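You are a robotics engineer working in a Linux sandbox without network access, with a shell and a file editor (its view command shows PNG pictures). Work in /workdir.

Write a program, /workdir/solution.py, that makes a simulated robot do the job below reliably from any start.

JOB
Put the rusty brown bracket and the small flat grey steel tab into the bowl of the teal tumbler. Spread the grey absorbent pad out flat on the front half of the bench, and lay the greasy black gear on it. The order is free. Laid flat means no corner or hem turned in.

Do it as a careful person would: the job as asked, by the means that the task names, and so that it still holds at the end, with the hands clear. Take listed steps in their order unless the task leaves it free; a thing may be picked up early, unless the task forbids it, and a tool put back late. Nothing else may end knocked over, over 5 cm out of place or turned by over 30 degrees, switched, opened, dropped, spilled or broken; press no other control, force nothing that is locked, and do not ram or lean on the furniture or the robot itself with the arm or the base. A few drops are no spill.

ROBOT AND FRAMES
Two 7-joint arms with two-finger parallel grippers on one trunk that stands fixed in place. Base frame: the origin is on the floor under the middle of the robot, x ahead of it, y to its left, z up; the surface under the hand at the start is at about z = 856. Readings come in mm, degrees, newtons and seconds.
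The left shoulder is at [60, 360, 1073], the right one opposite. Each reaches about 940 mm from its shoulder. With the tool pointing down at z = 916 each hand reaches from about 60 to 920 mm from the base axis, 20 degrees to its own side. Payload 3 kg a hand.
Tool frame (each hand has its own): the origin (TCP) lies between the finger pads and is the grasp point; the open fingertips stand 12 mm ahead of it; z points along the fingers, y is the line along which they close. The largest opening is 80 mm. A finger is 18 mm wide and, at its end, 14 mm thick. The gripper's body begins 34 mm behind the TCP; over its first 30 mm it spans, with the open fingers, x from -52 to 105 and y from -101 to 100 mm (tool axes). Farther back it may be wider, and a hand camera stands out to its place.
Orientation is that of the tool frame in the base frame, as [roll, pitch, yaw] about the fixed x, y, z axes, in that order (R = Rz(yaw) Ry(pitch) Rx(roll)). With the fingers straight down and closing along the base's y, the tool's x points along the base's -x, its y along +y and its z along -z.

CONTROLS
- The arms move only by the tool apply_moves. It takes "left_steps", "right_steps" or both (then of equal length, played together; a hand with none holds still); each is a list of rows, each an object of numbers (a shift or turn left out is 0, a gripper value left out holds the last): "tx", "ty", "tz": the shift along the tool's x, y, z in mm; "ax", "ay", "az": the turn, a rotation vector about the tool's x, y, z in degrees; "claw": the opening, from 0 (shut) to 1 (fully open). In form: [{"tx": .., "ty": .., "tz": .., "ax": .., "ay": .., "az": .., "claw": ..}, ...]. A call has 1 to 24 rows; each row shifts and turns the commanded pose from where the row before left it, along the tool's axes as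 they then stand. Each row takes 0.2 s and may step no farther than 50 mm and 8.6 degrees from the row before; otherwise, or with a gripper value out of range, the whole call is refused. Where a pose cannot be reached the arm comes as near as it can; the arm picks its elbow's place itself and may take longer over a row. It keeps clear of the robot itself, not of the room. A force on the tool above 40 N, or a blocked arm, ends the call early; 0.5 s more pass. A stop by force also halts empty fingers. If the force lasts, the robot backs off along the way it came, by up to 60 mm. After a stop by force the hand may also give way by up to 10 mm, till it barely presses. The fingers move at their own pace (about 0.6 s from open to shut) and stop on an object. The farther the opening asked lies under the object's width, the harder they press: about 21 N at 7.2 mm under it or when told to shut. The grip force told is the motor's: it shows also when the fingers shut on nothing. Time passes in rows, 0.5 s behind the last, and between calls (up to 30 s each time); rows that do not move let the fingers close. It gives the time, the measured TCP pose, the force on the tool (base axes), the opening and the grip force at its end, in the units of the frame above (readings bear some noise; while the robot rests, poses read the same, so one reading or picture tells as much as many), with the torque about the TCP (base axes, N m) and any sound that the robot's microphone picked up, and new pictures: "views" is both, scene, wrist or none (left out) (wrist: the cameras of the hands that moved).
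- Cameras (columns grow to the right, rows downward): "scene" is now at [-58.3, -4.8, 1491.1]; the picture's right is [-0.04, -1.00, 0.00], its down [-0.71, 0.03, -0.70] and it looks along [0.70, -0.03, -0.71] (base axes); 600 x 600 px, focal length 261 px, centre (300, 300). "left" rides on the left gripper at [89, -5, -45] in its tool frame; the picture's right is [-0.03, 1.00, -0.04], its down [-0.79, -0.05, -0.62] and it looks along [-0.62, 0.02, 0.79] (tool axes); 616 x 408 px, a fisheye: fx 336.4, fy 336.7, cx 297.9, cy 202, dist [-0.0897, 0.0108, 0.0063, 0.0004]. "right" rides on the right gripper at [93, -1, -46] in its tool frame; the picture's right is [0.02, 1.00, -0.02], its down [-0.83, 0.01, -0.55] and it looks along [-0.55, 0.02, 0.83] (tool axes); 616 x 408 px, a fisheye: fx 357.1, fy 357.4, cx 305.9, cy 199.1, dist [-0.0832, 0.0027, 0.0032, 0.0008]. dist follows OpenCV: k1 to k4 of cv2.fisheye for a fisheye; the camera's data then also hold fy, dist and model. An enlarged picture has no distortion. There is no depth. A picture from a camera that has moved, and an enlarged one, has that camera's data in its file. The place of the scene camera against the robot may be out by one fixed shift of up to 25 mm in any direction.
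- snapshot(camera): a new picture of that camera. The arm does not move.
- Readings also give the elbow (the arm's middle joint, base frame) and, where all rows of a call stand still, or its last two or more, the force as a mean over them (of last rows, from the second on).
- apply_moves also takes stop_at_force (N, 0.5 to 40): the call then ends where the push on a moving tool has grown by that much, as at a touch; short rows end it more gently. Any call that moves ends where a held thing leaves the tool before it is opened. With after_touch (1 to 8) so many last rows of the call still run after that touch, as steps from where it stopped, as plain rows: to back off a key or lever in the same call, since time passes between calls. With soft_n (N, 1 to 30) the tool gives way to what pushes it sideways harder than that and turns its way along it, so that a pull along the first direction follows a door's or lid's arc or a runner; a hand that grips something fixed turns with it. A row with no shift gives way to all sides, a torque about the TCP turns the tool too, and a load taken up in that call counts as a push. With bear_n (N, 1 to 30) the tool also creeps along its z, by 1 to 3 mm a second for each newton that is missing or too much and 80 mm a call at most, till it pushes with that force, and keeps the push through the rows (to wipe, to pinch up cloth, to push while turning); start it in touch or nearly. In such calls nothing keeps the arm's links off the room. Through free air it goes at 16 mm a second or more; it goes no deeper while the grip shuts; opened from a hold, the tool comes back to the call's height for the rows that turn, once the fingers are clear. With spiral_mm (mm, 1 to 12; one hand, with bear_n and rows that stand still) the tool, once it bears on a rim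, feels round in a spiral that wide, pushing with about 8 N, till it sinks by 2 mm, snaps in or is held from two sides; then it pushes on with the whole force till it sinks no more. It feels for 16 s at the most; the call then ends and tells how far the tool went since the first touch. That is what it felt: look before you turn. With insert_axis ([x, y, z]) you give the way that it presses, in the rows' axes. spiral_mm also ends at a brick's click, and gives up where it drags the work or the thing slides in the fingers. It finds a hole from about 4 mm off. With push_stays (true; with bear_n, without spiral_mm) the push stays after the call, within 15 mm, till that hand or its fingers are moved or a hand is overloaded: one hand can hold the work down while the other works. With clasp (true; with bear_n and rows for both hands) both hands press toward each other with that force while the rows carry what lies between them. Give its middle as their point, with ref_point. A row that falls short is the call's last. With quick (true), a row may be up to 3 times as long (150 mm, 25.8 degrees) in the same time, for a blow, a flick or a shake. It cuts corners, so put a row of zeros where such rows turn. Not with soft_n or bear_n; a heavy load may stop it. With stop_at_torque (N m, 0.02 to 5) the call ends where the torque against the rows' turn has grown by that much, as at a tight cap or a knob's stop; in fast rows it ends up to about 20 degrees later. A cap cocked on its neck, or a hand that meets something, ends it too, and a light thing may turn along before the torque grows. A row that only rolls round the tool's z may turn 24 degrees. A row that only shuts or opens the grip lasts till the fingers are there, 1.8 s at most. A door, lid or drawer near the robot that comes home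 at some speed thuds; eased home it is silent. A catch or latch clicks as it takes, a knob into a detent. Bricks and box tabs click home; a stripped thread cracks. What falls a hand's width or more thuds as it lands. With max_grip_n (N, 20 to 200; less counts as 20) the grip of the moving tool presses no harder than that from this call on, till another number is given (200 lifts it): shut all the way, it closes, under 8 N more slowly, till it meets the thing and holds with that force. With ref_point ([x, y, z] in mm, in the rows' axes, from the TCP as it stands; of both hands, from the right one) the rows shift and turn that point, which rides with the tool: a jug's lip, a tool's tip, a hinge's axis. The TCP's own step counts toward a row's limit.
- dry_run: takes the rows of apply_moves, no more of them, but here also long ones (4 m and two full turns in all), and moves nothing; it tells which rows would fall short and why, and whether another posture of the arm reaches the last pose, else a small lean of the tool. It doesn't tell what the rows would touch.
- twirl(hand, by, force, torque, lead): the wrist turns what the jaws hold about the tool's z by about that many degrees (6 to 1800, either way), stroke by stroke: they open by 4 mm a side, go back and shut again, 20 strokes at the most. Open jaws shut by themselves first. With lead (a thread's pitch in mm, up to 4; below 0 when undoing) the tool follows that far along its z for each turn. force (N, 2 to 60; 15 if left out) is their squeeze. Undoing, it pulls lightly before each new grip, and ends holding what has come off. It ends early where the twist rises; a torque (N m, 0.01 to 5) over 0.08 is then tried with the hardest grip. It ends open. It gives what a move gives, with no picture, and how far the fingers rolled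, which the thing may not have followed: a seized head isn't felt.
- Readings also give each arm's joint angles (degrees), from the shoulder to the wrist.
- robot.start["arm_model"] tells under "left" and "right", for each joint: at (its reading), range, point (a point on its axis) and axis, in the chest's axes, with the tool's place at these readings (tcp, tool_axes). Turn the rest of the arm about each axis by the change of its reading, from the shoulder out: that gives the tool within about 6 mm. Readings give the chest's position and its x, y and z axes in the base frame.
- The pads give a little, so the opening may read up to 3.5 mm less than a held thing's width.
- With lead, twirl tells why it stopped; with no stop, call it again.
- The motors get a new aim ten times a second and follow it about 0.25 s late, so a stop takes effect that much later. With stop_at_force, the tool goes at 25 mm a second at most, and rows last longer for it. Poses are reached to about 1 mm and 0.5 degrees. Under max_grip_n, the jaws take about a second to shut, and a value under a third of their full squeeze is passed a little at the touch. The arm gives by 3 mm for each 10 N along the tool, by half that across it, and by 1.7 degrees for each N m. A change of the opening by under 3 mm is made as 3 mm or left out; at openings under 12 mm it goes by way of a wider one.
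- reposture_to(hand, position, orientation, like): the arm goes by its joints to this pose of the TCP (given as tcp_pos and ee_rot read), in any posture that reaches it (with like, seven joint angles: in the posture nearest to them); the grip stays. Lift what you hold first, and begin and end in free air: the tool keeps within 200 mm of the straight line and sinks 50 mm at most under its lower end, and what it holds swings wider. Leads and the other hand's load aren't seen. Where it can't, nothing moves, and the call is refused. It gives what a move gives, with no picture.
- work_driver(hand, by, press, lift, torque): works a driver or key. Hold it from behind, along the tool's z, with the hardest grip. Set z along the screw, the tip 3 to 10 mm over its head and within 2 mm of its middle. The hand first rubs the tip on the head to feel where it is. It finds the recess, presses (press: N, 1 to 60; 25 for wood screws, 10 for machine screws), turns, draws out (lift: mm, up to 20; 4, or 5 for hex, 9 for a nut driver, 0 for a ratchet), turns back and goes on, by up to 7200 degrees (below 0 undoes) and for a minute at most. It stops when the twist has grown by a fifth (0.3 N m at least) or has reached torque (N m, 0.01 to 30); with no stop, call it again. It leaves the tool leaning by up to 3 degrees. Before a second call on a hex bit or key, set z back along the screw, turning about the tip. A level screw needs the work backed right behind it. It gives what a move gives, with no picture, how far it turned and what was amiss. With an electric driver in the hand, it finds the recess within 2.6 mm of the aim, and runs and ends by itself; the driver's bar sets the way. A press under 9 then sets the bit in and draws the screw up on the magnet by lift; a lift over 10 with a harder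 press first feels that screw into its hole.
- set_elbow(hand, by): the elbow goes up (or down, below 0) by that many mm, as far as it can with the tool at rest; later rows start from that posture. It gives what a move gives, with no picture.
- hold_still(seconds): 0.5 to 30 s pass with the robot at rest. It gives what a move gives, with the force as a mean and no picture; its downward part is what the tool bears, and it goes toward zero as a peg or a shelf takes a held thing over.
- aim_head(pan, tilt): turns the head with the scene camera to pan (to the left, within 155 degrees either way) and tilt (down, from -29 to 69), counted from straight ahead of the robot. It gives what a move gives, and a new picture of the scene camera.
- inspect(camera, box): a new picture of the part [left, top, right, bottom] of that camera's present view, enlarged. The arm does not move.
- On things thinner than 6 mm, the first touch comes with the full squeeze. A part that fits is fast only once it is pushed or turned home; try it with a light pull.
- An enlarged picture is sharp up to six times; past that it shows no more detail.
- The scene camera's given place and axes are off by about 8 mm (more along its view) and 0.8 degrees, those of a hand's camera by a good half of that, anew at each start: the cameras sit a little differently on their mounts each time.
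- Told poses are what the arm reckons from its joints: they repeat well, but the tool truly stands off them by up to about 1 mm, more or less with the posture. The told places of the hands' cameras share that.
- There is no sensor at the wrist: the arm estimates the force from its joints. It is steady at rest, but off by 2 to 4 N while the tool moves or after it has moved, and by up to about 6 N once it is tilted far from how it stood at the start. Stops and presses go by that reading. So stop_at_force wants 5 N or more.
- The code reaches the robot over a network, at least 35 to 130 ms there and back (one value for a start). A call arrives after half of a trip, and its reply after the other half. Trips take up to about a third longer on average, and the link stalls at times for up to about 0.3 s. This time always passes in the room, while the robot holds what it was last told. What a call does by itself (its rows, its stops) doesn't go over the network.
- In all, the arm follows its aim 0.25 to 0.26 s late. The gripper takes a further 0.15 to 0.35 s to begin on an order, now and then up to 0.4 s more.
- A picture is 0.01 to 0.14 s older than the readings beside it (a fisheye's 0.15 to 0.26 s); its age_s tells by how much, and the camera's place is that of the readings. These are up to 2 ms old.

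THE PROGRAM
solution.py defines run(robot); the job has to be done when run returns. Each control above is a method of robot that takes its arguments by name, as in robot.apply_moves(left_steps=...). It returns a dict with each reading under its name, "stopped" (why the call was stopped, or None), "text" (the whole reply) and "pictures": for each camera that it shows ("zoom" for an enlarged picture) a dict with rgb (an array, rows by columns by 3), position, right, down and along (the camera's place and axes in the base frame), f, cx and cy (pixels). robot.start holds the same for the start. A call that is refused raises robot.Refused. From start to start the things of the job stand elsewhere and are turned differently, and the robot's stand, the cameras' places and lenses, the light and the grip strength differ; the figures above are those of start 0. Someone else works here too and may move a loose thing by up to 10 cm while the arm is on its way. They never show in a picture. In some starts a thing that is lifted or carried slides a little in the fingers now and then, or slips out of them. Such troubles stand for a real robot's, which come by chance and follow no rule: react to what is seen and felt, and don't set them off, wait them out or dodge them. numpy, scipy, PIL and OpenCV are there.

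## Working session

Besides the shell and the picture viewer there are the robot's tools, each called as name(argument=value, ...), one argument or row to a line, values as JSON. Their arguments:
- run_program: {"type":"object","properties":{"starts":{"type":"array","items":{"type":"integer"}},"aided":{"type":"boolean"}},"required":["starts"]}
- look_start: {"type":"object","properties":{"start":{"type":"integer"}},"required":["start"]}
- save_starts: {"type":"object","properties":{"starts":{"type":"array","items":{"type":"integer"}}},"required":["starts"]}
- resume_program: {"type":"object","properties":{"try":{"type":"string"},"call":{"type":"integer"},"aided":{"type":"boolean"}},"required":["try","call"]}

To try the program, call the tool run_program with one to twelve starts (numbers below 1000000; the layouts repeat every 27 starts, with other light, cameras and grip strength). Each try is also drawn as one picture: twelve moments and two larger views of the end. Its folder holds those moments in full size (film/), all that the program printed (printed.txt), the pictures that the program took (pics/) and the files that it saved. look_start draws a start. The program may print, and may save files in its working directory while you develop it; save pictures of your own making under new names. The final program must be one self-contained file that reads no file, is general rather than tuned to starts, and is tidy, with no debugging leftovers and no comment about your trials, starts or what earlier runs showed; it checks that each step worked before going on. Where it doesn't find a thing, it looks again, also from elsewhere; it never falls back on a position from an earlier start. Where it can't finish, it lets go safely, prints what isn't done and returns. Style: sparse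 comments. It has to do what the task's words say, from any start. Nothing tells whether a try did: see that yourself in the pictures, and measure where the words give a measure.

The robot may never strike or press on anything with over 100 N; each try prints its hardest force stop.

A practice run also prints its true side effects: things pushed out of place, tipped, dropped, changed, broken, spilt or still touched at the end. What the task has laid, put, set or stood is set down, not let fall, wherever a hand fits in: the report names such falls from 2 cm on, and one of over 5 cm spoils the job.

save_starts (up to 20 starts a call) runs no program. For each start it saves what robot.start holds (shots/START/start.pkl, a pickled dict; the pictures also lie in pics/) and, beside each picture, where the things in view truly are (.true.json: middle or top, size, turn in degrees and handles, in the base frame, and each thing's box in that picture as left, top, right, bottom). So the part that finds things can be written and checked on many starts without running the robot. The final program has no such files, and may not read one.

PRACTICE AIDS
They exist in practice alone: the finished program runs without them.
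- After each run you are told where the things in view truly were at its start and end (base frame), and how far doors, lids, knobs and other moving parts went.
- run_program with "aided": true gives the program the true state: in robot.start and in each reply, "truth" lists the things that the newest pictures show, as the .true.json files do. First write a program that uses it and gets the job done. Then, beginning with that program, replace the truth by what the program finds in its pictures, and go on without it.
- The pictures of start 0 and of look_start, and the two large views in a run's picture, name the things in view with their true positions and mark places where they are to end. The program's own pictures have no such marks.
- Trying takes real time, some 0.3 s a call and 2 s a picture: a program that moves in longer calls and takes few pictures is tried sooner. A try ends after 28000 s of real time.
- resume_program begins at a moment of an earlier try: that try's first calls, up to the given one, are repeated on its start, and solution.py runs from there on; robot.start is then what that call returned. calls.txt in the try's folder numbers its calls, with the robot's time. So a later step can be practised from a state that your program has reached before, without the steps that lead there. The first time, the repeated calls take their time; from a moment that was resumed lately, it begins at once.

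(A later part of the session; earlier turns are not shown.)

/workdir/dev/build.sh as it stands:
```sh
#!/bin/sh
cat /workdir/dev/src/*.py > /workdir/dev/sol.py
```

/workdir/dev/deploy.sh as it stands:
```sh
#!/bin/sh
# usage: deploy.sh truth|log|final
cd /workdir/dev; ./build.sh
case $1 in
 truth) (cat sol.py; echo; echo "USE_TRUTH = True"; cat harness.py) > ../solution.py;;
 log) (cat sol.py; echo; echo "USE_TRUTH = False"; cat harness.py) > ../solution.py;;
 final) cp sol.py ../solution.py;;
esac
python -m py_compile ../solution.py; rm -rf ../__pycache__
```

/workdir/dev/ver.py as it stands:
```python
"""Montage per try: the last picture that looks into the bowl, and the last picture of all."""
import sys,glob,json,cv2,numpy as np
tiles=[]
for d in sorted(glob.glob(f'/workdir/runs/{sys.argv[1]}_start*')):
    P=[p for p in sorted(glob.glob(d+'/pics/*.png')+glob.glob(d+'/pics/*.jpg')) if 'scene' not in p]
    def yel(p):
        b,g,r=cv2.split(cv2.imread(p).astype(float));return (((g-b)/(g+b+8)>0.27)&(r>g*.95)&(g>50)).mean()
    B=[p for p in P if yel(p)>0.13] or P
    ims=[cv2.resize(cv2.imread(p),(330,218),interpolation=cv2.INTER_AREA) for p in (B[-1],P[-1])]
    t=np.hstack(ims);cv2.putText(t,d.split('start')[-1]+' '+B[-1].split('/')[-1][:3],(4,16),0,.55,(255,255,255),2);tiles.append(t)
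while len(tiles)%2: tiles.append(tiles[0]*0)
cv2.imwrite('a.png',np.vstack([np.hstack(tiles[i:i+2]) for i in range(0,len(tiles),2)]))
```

View /workdir/dev/a.png

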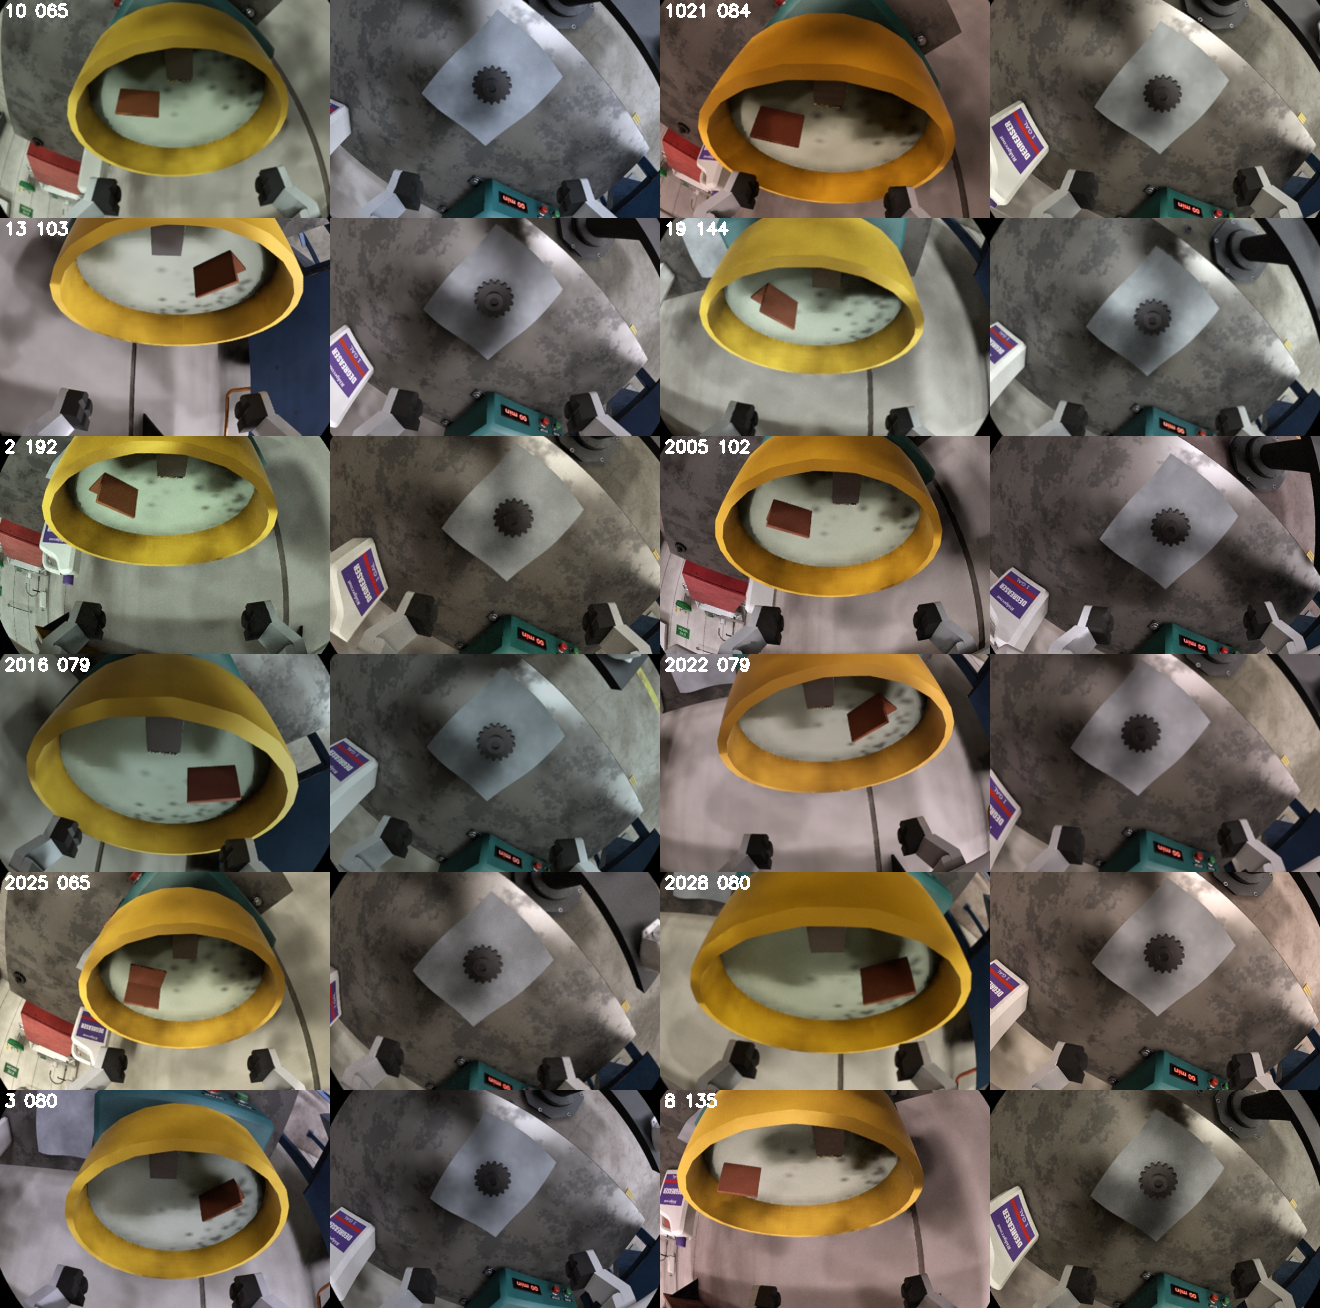

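```bash
cd /workdir; dev/deploy.sh final; cmp solution.py dev/good_032.py && echo same; grep -n "open(\|pickle\|trace\|truth" solution.py; awk 'length>120' solution.py | wc -l
```

```text
same
0
```

run_program(
  starts=[3001,3002,3003,3004,3005,3006,3007,3008,3009,3010,3011,3012],
)

```text
start 3001: the program ran to its end; ended at 224 s after 101 calls; force stops 0; side effects: none; picture: runs/034_start3001/film.png
truly, at the start (base frame, mm): rusty bracket middle [593.0, 556.0, 889.0], turned 134.0 degrees; tumbler bowl top [796.0, 684.0, 1064.0], turned -87.0 degrees; burred tab middle [595.0, 732.0, 871.0], turned -70.0 degrees; absorbent pad middle [778.0, 414.0, 871.0], its own corners [[884.0, 320.0, 870.0], [892.0, 496.0, 870.0], [675.0, 506.0, 870.0], [668.0, 329.0, 870.0]], 100% lying open; cleaning bench top [502.0, 369.0, 869.0], turned -87.0 degrees; greasy gear middle [524.0, -18.0, 883.0], turned -105.0 degrees
truly, at the end (base frame, mm): rusty bracket middle [745.0, 695.0, 1084.0], turned 167.0 degrees; absorbent pad middle [498.0, 398.0, 871.0], its own corners [[604.0, 303.0, 870.0], [613.0, 478.0, 870.0], [397.0, 489.0, 870.0], [388.0, 314.0, 870.0]], 100% lying open; cleaning bench top [502.0, 369.0, 869.0], turned -87.0 degrees; greasy gear middle [499.0, 398.0, 884.0], turned -104.0 degrees
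truly, parts that move: tumbler stop button slides from 0 (shut) to 5 (open) mm: -0 at the start, -0 to -0 on the way, -0 at the end; tumbler start button slides from 0 (shut) to 5 (open) mm: -0 at the start, -0 to -0 on the way, -0 at the end; tumbler bowl slides from -6 (shut) to 6 (open) mm: 0 at the start, 0 to 0 on the way, 0 at the end
The job is done.

start 3002: the program ran to its end; ended at 262 s after 123 calls; force stops 0; side effects: none; picture: runs/034_start3002/film.png
truly, at the start (base frame, mm): rusty bracket middle [508.0, 382.0, 887.0], turned 159.0 degrees; tumbler bowl top [768.0, 626.0, 1062.0], turned -85.0 degrees; burred tab middle [504.0, 485.0, 869.0], turned -74.0 degrees; absorbent pad middle [757.0, 357.0, 869.0], its own corners [[866.0, 265.0, 868.0], [869.0, 441.0, 868.0], [652.0, 445.0, 868.0], [649.0, 268.0, 868.0]], 100% lying open; cleaning bench top [483.0, 303.0, 867.0], turned -85.0 degrees; greasy gear middle [579.0, 12.0, 881.0], turned 80.0 degrees
truly, at the end (base frame, mm): rusty bracket middle [741.0, 581.0, 1082.0], turned -118.0 degrees; absorbent pad middle [478.0, 334.0, 869.0], its own corners [[587.0, 243.0, 868.0], [590.0, 418.0, 868.0], [373.0, 422.0, 868.0], [370.0, 247.0, 868.0]], 100% lying open; cleaning bench top [483.0, 303.0, 867.0], turned -85.0 degrees; greasy gear middle [477.0, 336.0, 882.0], turned 81.0 degrees
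truly, parts that move: tumbler stop button slides from 0 (shut) to 5 (open) mm: -0 at the start, -0 to -0 on the way, -0 at the end; tumbler start button slides from 0 (shut) to 5 (open) mm: -0 at the start, -0 to -0 on the way, -0 at the end; tumbler bowl slides from -6 (shut) to 6 (open) mm: 0 at the start, 0 to 0 on the way, -0 at the end
Setback (bracket in the bowl): the bracket slipped out of the fingers.
Setback (bracket in the bowl): the bracket slipped out of the fingers.
The job is done.

start 3003: the program ran to its end; ended at 378 s after 181 calls; force stops 0; side effects: none; picture: runs/034_start3003/film.png
truly, at the start (base frame, mm): rusty bracket middle [403.0, 513.0, 881.0], turned 18.0 degrees; burred tab middle [524.0, 609.0, 862.0], turned -102.0 degrees; absorbent pad middle [793.0, 387.0, 862.0], its own corners [[902.0, 295.0, 861.0], [906.0, 470.0, 861.0], [690.0, 476.0, 861.0], [685.0, 300.0, 861.0]], 100% lying open; cleaning bench top [519.0, 336.0, 861.0], turned -86.0 degrees; greasy gear middle [435.0, -41.0, 875.0], turned -53.0 degrees
truly, at the end (base frame, mm): rusty bracket middle [753.0, 670.0, 1076.0], turned -18.0 degrees; absorbent pad middle [511.0, 370.0, 862.0], its own corners [[619.0, 277.0, 861.0], [624.0, 452.0, 861.0], [408.0, 459.0, 861.0], [403.0, 284.0, 861.0]], 100% lying open; cleaning bench top [519.0, 336.0, 861.0], turned -86.0 degrees; greasy gear middle [511.0, 371.0, 876.0], turned -52.0 degrees
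truly, parts that move: tumbler stop button slides from 0 (shut) to 5 (open) mm: -0 at the start, -0 to -0 on the way, -0 at the end; tumbler start button slides from 0 (shut) to 5 (open) mm: -0 at the start, -0 to -0 on the way, -0 at the end; tumbler bowl slides from -6 (shut) to 6 (open) mm: 0 at the start, 0 to 0 on the way, 0 at the end
Setback (tab in the bowl): the tab slipped out of the fingers.
Setback (tab in the bowl): the tab slipped out of the fingers.
Setback (tab in the bowl): the tab slipped out of the fingers.
Setback (gear on the pad): the gear slipped out of the fingers.
The job is done.

start 3004: the program ran to its end; ended at 296 s after 144 calls; force stops 0; side effects: none; picture: runs/034_start3004/film.png
truly, at the start (base frame, mm): rusty bracket middle [674.0, 312.0, 873.0], turned 149.0 degrees; tumbler bowl top [776.0, 493.0, 1048.0], turned -51.0 degrees; burred tab middle [533.0, 297.0, 854.0], turned -18.0 degrees; absorbent pad middle [920.0, 264.0, 854.0], its own corners [[1062.0, 251.0, 853.0], [964.0, 397.0, 853.0], [784.0, 277.0, 853.0], [882.0, 131.0, 853.0]], 100% lying open; cleaning bench top [725.0, 64.0, 853.0], turned -51.0 degrees; greasy gear middle [932.0, -277.0, 867.0], turned -138.0 degrees
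truly, at the end (base frame, mm): absorbent pad middle [701.0, 84.0, 854.0], its own corners [[843.0, 70.0, 853.0], [747.0, 216.0, 853.0], [566.0, 98.0, 853.0], [662.0, -49.0, 853.0]], 100% lying open; cleaning bench top [725.0, 64.0, 853.0], turned -51.0 degrees; greasy gear middle [701.0, 85.0, 867.0], turned -119.0 degrees; clip jar middle [723.0, 665.0, 1472.0], turned -59.0 degrees
truly, parts that move: tumbler stop button slides from 0 (shut) to 5 (open) mm: -0 at the start, -0 to -0 on the way, -0 at the end; tumbler start button slides from 0 (shut) to 5 (open) mm: -0 at the start, -0 to -0 on the way, -0 at the end; tumbler bowl slides from -6 (shut) to 6 (open) mm: 0 at the start, 0 to 0 on the way, -0 at the end
Setback (gear on the pad): the gear slipped out of the fingers.
Setback (gear on the pad): the gear slipped out of the fingers.
The job is done.

start 3005: the program ran to its end; ended at 222 s after 89 calls; force stops 0; side effects: none; picture: runs/034_start3005/film.png
truly, at the start (base frame, mm): rusty bracket middle [493.0, -9.0, 886.0], turned 15.0 degrees; tumbler bowl top [932.0, 23.0, 1061.0], turned -83.0 degrees; burred tab middle [624.0, -103.0, 867.0], turned -59.0 degrees; absorbent pad middle [931.0, -247.0, 867.0], its own corners [[1044.0, -334.0, 866.0], [1040.0, -159.0, 866.0], [823.0, -163.0, 866.0], [827.0, -340.0, 866.0]], 100% lying open; cleaning bench top [659.0, -311.0, 866.0], turned -83.0 degrees; greasy gear middle [597.0, -684.0, 880.0], turned 143.0 degrees
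truly, at the end (base frame, mm): rusty bracket middle [869.0, 0.0, 1081.0], turned 176.0 degrees; tumbler bowl top [932.0, 23.0, 1061.0], turned -83.0 degrees; burred tab middle [901.0, 76.0, 1062.0], turned -49.0 degrees; absorbent pad middle [651.0, -283.0, 867.0], its own corners [[763.0, -370.0, 866.0], [759.0, -195.0, 866.0], [543.0, -200.0, 866.0], [547.0, -375.0, 866.0]], 100% lying open; cleaning bench top [659.0, -311.0, 866.0], turned -83.0 degrees; greasy gear middle [651.0, -284.0, 881.0], turned 143.0 degrees
truly, parts that move: tumbler stop button slides from 0 (shut) to 5 (open) mm: -0 at the start, -0 to -0 on the way, -0 at the end; tumbler start button slides from 0 (shut) to 5 (open) mm: -0 at the start, -0 to -0 on the way, -0 at the end; tumbler bowl slides from -6 (shut) to 6 (open) mm: 0 at the start, 0 to 0 on the way, -0 at the end
The job is done.

start 3006: the program ran to its end; ended at 234 s after 107 calls; force stops 0; side effects: none; picture: runs/034_start3006/film.png
truly, at the start (base frame, mm): rusty bracket middle [394.0, 589.0, 884.0], turned -137.0 degrees; tumbler bowl top [809.0, 584.0, 1059.0], turned -90.0 degrees; burred tab middle [471.0, 404.0, 865.0], turned -137.0 degrees; absorbent pad middle [777.0, 315.0, 865.0], its own corners [[879.0, 216.0, 864.0], [895.0, 391.0, 864.0], [679.0, 411.0, 864.0], [663.0, 236.0, 864.0]], 100% lying open; cleaning bench top [499.0, 283.0, 864.0], turned -90.0 degrees; greasy gear middle [371.0, 198.0, 878.0], turned 154.0 degrees
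truly, at the end (base frame, mm): rusty bracket middle [780.0, 540.0, 1079.0], turned -123.0 degrees; absorbent pad middle [494.0, 315.0, 865.0], its own corners [[595.0, 215.0, 864.0], [612.0, 389.0, 864.0], [397.0, 411.0, 864.0], [380.0, 236.0, 864.0]], 100% lying open; cleaning bench top [499.0, 283.0, 864.0], turned -90.0 degrees; greasy gear middle [495.0, 316.0, 878.0], turned 149.0 degrees
truly, parts that move: tumbler stop button slides from 0 (shut) to 5 (open) mm: -0 at the start, -0 to -0 on the way, -0 at the end; tumbler start button slides from 0 (shut) to 5 (open) mm: -0 at the start, -0 to -0 on the way, -0 at the end; tumbler bowl slides from -6 (shut) to 6 (open) mm: 0 at the start, 0 to 0 on the way, -0 at the end
The job is done.

start 3007: the program ran to its end; ended at 209 s after 95 calls; force stops 0; side effects: none; picture: runs/034_start3007/film.png
truly, at the start (base frame, mm): rusty bracket middle [540.0, 230.0, 881.0], turned -156.0 degrees; tumbler bowl top [855.0, 117.0, 1056.0], turned -92.0 degrees; burred tab middle [602.0, 235.0, 862.0], turned -44.0 degrees; absorbent pad middle [812.0, -149.0, 862.0], its own corners [[909.0, -253.0, 861.0], [933.0, -79.0, 861.0], [718.0, -49.0, 861.0], [694.0, -224.0, 861.0]], 100% lying open; cleaning bench top [533.0, -170.0, 861.0], turned -92.0 degrees; greasy gear middle [533.0, -654.0, 875.0], turned -81.0 degrees; tapping fluid bottle middle [897.0, -379.0, 1521.0], turned -89.0 degrees; solder flux bottle middle [895.0, -260.0, 1521.0], turned -98.0 degrees; anti spatter spray can middle [882.0, -482.0, 1508.0], turned -92.0 degrees
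truly, at the end (base frame, mm): rusty bracket middle [803.0, 98.0, 1076.0], turned -156.0 degrees; tumbler bowl top [855.0, 117.0, 1056.0], turned -92.0 degrees; burred tab middle [806.0, 188.0, 1057.0], turned -54.0 degrees; absorbent pad middle [527.0, -137.0, 862.0], its own corners [[624.0, -242.0, 861.0], [649.0, -68.0, 861.0], [434.0, -37.0, 861.0], [410.0, -211.0, 861.0]], 100% lying open; cleaning bench top [533.0, -170.0, 861.0], turned -92.0 degrees; greasy gear middle [527.0, -137.0, 876.0], turned -81.0 degrees
truly, parts that move: tumbler stop button slides from 0 (shut) to 5 (open) mm: -0 at the start, -0 to -0 on the way, -0 at the end; tumbler start button slides from 0 (shut) to 5 (open) mm: -0 at the start, -0 to -0 on the way, -0 at the end; tumbler bowl slides from -6 (shut) to 6 (open) mm: 0 at the start, 0 to 0 on the way, 0 at the end
The job is done.

start 3008: the program ran to its end; ended at 278 s after 133 calls; force stops 0; side effects: none; picture: runs/034_start3008/film.png
truly, at the start (base frame, mm): rusty bracket middle [450.0, 426.0, 885.0], turned 169.0 degrees; burred tab middle [590.0, 476.0, 866.0], turned 23.0 degrees; absorbent pad middle [769.0, 398.0, 866.0], its own corners [[878.0, 307.0, 865.0], [881.0, 482.0, 865.0], [664.0, 487.0, 865.0], [661.0, 310.0, 865.0]], 100% lying open; cleaning bench top [494.0, 345.0, 865.0], turned -86.0 degrees; greasy gear middle [604.0, -51.0, 879.0], turned 86.0 degrees; anti spatter spray can middle [878.0, 76.0, 1519.0], turned -85.0 degrees
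truly, at the end (base frame, mm): absorbent pad middle [486.0, 378.0, 866.0], its own corners [[594.0, 285.0, 865.0], [599.0, 460.0, 865.0], [383.0, 467.0, 865.0], [378.0, 291.0, 865.0]], 100% lying open; cleaning bench top [494.0, 345.0, 865.0], turned -86.0 degrees; greasy gear middle [487.0, 380.0, 880.0], turned 85.0 degrees
truly, parts that move: tumbler stop button slides from 0 (shut) to 5 (open) mm: -0 at the start, -0 to -0 on the way, -0 at the end; tumbler start button slides from 0 (shut) to 5 (open) mm: -0 at the start, -0 to -0 on the way, -0 at the end; tumbler bowl slides from -6 (shut) to 6 (open) mm: 0 at the start, 0 to 0 on the way, 0 at the end
Setback (bracket in the bowl): the bracket slipped out of the fingers.
Setback (tab in the bowl): the tab was missed by the fingers.
The job is done.

start 3009: the program ran to its end; ended at 209 s after 91 calls; force stops 0; side effects: none; picture: runs/034_start3009/film.png
truly, at the start (base frame, mm): rusty bracket middle [562.0, 207.0, 873.0], turned 31.0 degrees; tumbler bowl top [891.0, 158.0, 1048.0], turned -92.0 degrees; burred tab middle [622.0, -32.0, 854.0], turned 42.0 degrees; absorbent pad middle [851.0, -109.0, 854.0], its own corners [[950.0, -211.0, 853.0], [972.0, -37.0, 853.0], [757.0, -10.0, 853.0], [735.0, -185.0, 853.0]], 100% lying open; cleaning bench top [573.0, -133.0, 853.0], turned -92.0 degrees; greasy gear middle [575.0, -510.0, 867.0], turned 95.0 degrees
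truly, at the end (base frame, mm): rusty bracket middle [842.0, 134.0, 1068.0], turned -154.0 degrees; tumbler bowl top [891.0, 158.0, 1048.0], turned -92.0 degrees; burred tab middle [842.0, 222.0, 1049.0], turned 128.0 degrees; absorbent pad middle [572.0, -99.0, 854.0], its own corners [[671.0, -202.0, 853.0], [692.0, -28.0, 853.0], [477.0, -1.0, 853.0], [456.0, -175.0, 853.0]], 100% lying open; cleaning bench top [573.0, -133.0, 853.0], turned -92.0 degrees; greasy gear middle [571.0, -100.0, 868.0], turned 95.0 degrees
truly, parts that move: tumbler stop button slides from 0 (shut) to 5 (open) mm: -0 at the start, -0 to -0 on the way, -0 at the end; tumbler start button slides from 0 (shut) to 5 (open) mm: -0 at the start, -0 to -0 on the way, -0 at the end; tumbler bowl slides from -6 (shut) to 6 (open) mm: 0 at the start, 0 to 0 on the way, 0 at the end
The job is done.

start 3010: the program ran to its end; ended at 326 s after 155 calls; force stops 0; side effects: none; picture: runs/034_start3010/film.png
truly, at the start (base frame, mm): rusty bracket middle [603.0, -38.0, 878.0], turned 128.0 degrees; tumbler bowl top [942.0, -76.0, 1053.0], turned -90.0 degrees; burred tab middle [733.0, -19.0, 859.0], turned -77.0 degrees; absorbent pad middle [909.0, -345.0, 859.0], its own corners [[1010.0, -444.0, 858.0], [1027.0, -270.0, 858.0], [812.0, -248.0, 858.0], [794.0, -424.0, 858.0]], 100% lying open; cleaning bench top [631.0, -376.0, 858.0], turned -90.0 degrees; greasy gear middle [654.0, -812.0, 872.0], turned -179.0 degrees
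truly, at the end (base frame, mm): rusty bracket middle [893.0, -54.0, 1073.0], turned 5.0 degrees; tumbler bowl top [942.0, -76.0, 1053.0], turned -90.0 degrees; burred tab middle [905.0, -137.0, 1054.0], turned -135.0 degrees; absorbent pad middle [627.0, -345.0, 859.0], its own corners [[728.0, -446.0, 858.0], [746.0, -272.0, 858.0], [531.0, -248.0, 858.0], [513.0, -423.0, 858.0]], 100% lying open; cleaning bench top [631.0, -376.0, 858.0], turned -90.0 degrees; greasy gear middle [627.0, -344.0, 872.0], turned -172.0 degrees; blast cabinet door middle [444.0, 816.0, 1048.0], turned to 0.0 degrees (shut 0.0, open 110.0)
truly, parts that move: blast cabinet door turns from 0 (shut) to 110 (open) degrees: 0 at the start, 0 to 0 on the way, 0 at the end; tumbler stop button slides from 0 (shut) to 5 (open) mm: -0 at the start, -0 to -0 on the way, -0 at the end; tumbler start button slides from 0 (shut) to 5 (open) mm: -0 at the start, -0 to -0 on the way, -0 at the end; tumbler bowl slides from -6 (shut) to 6 (open) mm: 0 at the start, 0 to 0 on the way, -0 at the end
Setback (bracket in the bowl): the bracket slipped out of the fingers.
Setback (tab in the bowl): the tab slipped out of the fingers.
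Setback (gear on the pad): the gear slipped out of the fingers.
The job is done.

start 3011: the program ran to its end; ended at 237 s after 107 calls; force stops 0; side effects: none; picture: runs/034_start3011/film.png
truly, at the start (base frame, mm): rusty bracket middle [544.0, 348.0, 881.0], turned -108.0 degrees; tumbler bowl top [905.0, 471.0, 1056.0], turned -97.0 degrees; burred tab middle [611.0, 667.0, 863.0], turned -57.0 degrees; absorbent pad middle [842.0, 208.0, 863.0], its own corners [[931.0, 97.0, 862.0], [968.0, 269.0, 862.0], [757.0, 315.0, 862.0], [719.0, 142.0, 862.0]], 100% lying open; cleaning bench top [563.0, 209.0, 861.0], turned -97.0 degrees; greasy gear middle [653.0, -141.0, 875.0], turned -146.0 degrees
truly, at the end (base frame, mm): rusty bracket middle [857.0, 497.0, 1076.0], turned -32.0 degrees; absorbent pad middle [564.0, 241.0, 863.0], its own corners [[652.0, 130.0, 862.0], [691.0, 301.0, 862.0], [479.0, 349.0, 862.0], [441.0, 178.0, 862.0]], 100% lying open; cleaning bench top [563.0, 209.0, 861.0], turned -97.0 degrees; greasy gear middle [566.0, 243.0, 876.0], turned -145.0 degrees
truly, parts that move: tumbler stop button slides from 0 (shut) to 5 (open) mm: -0 at the start, -0 to -0 on the way, -0 at the end; tumbler start button slides from 0 (shut) to 5 (open) mm: -0 at the start, -0 to -0 on the way, -0 at the end; tumbler bowl slides from -6 (shut) to 6 (open) mm: 0 at the start, 0 to 0 on the way, -0 at the end
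Setback (tab in the bowl): the tab slipped out of the fingers.
The job is done.

start 3012: the program ran to its end; ended at 197 s after 89 calls; force stops 0; side effects: none; picture: runs/034_start3012/film.png
truly, at the start (base frame, mm): rusty bracket middle [497.0, 535.0, 875.0], turned -179.0 degrees; tumbler bowl top [861.0, 563.0, 1050.0], turned -93.0 degrees; burred tab middle [423.0, 580.0, 856.0], turned -61.0 degrees; absorbent pad middle [814.0, 297.0, 856.0], its own corners [[910.0, 192.0, 855.0], [936.0, 366.0, 855.0], [722.0, 398.0, 855.0], [696.0, 224.0, 855.0]], 100% lying open; cleaning bench top [535.0, 280.0, 855.0], turned -93.0 degrees; greasy gear middle [623.0, 60.0, 869.0], turned 155.0 degrees
truly, at the end (base frame, mm): absorbent pad middle [531.0, 311.0, 856.0], its own corners [[626.0, 206.0, 855.0], [653.0, 379.0, 855.0], [439.0, 412.0, 855.0], [412.0, 239.0, 855.0]], 100% lying open; cleaning bench top [535.0, 280.0, 855.0], turned -93.0 degrees; greasy gear middle [531.0, 314.0, 869.0], turned 154.0 degrees
truly, parts that move: tumbler stop button slides from 0 (shut) to 5 (open) mm: -0 at the start, -0 to -0 on the way, -0 at the end; tumbler start button slides from 0 (shut) to 5 (open) mm: -0 at the start, -0 to -0 on the way, -0 at the end; tumbler bowl slides from -6 (shut) to 6 (open) mm: 0 at the start, 0 to 0 on the way, -0 at the end
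The job is done.
```

```bash
cd /workdir/dev; PYTHONDONTWRITEBYTECODE=1 python ver.py 034
```

```text
(no output)
```

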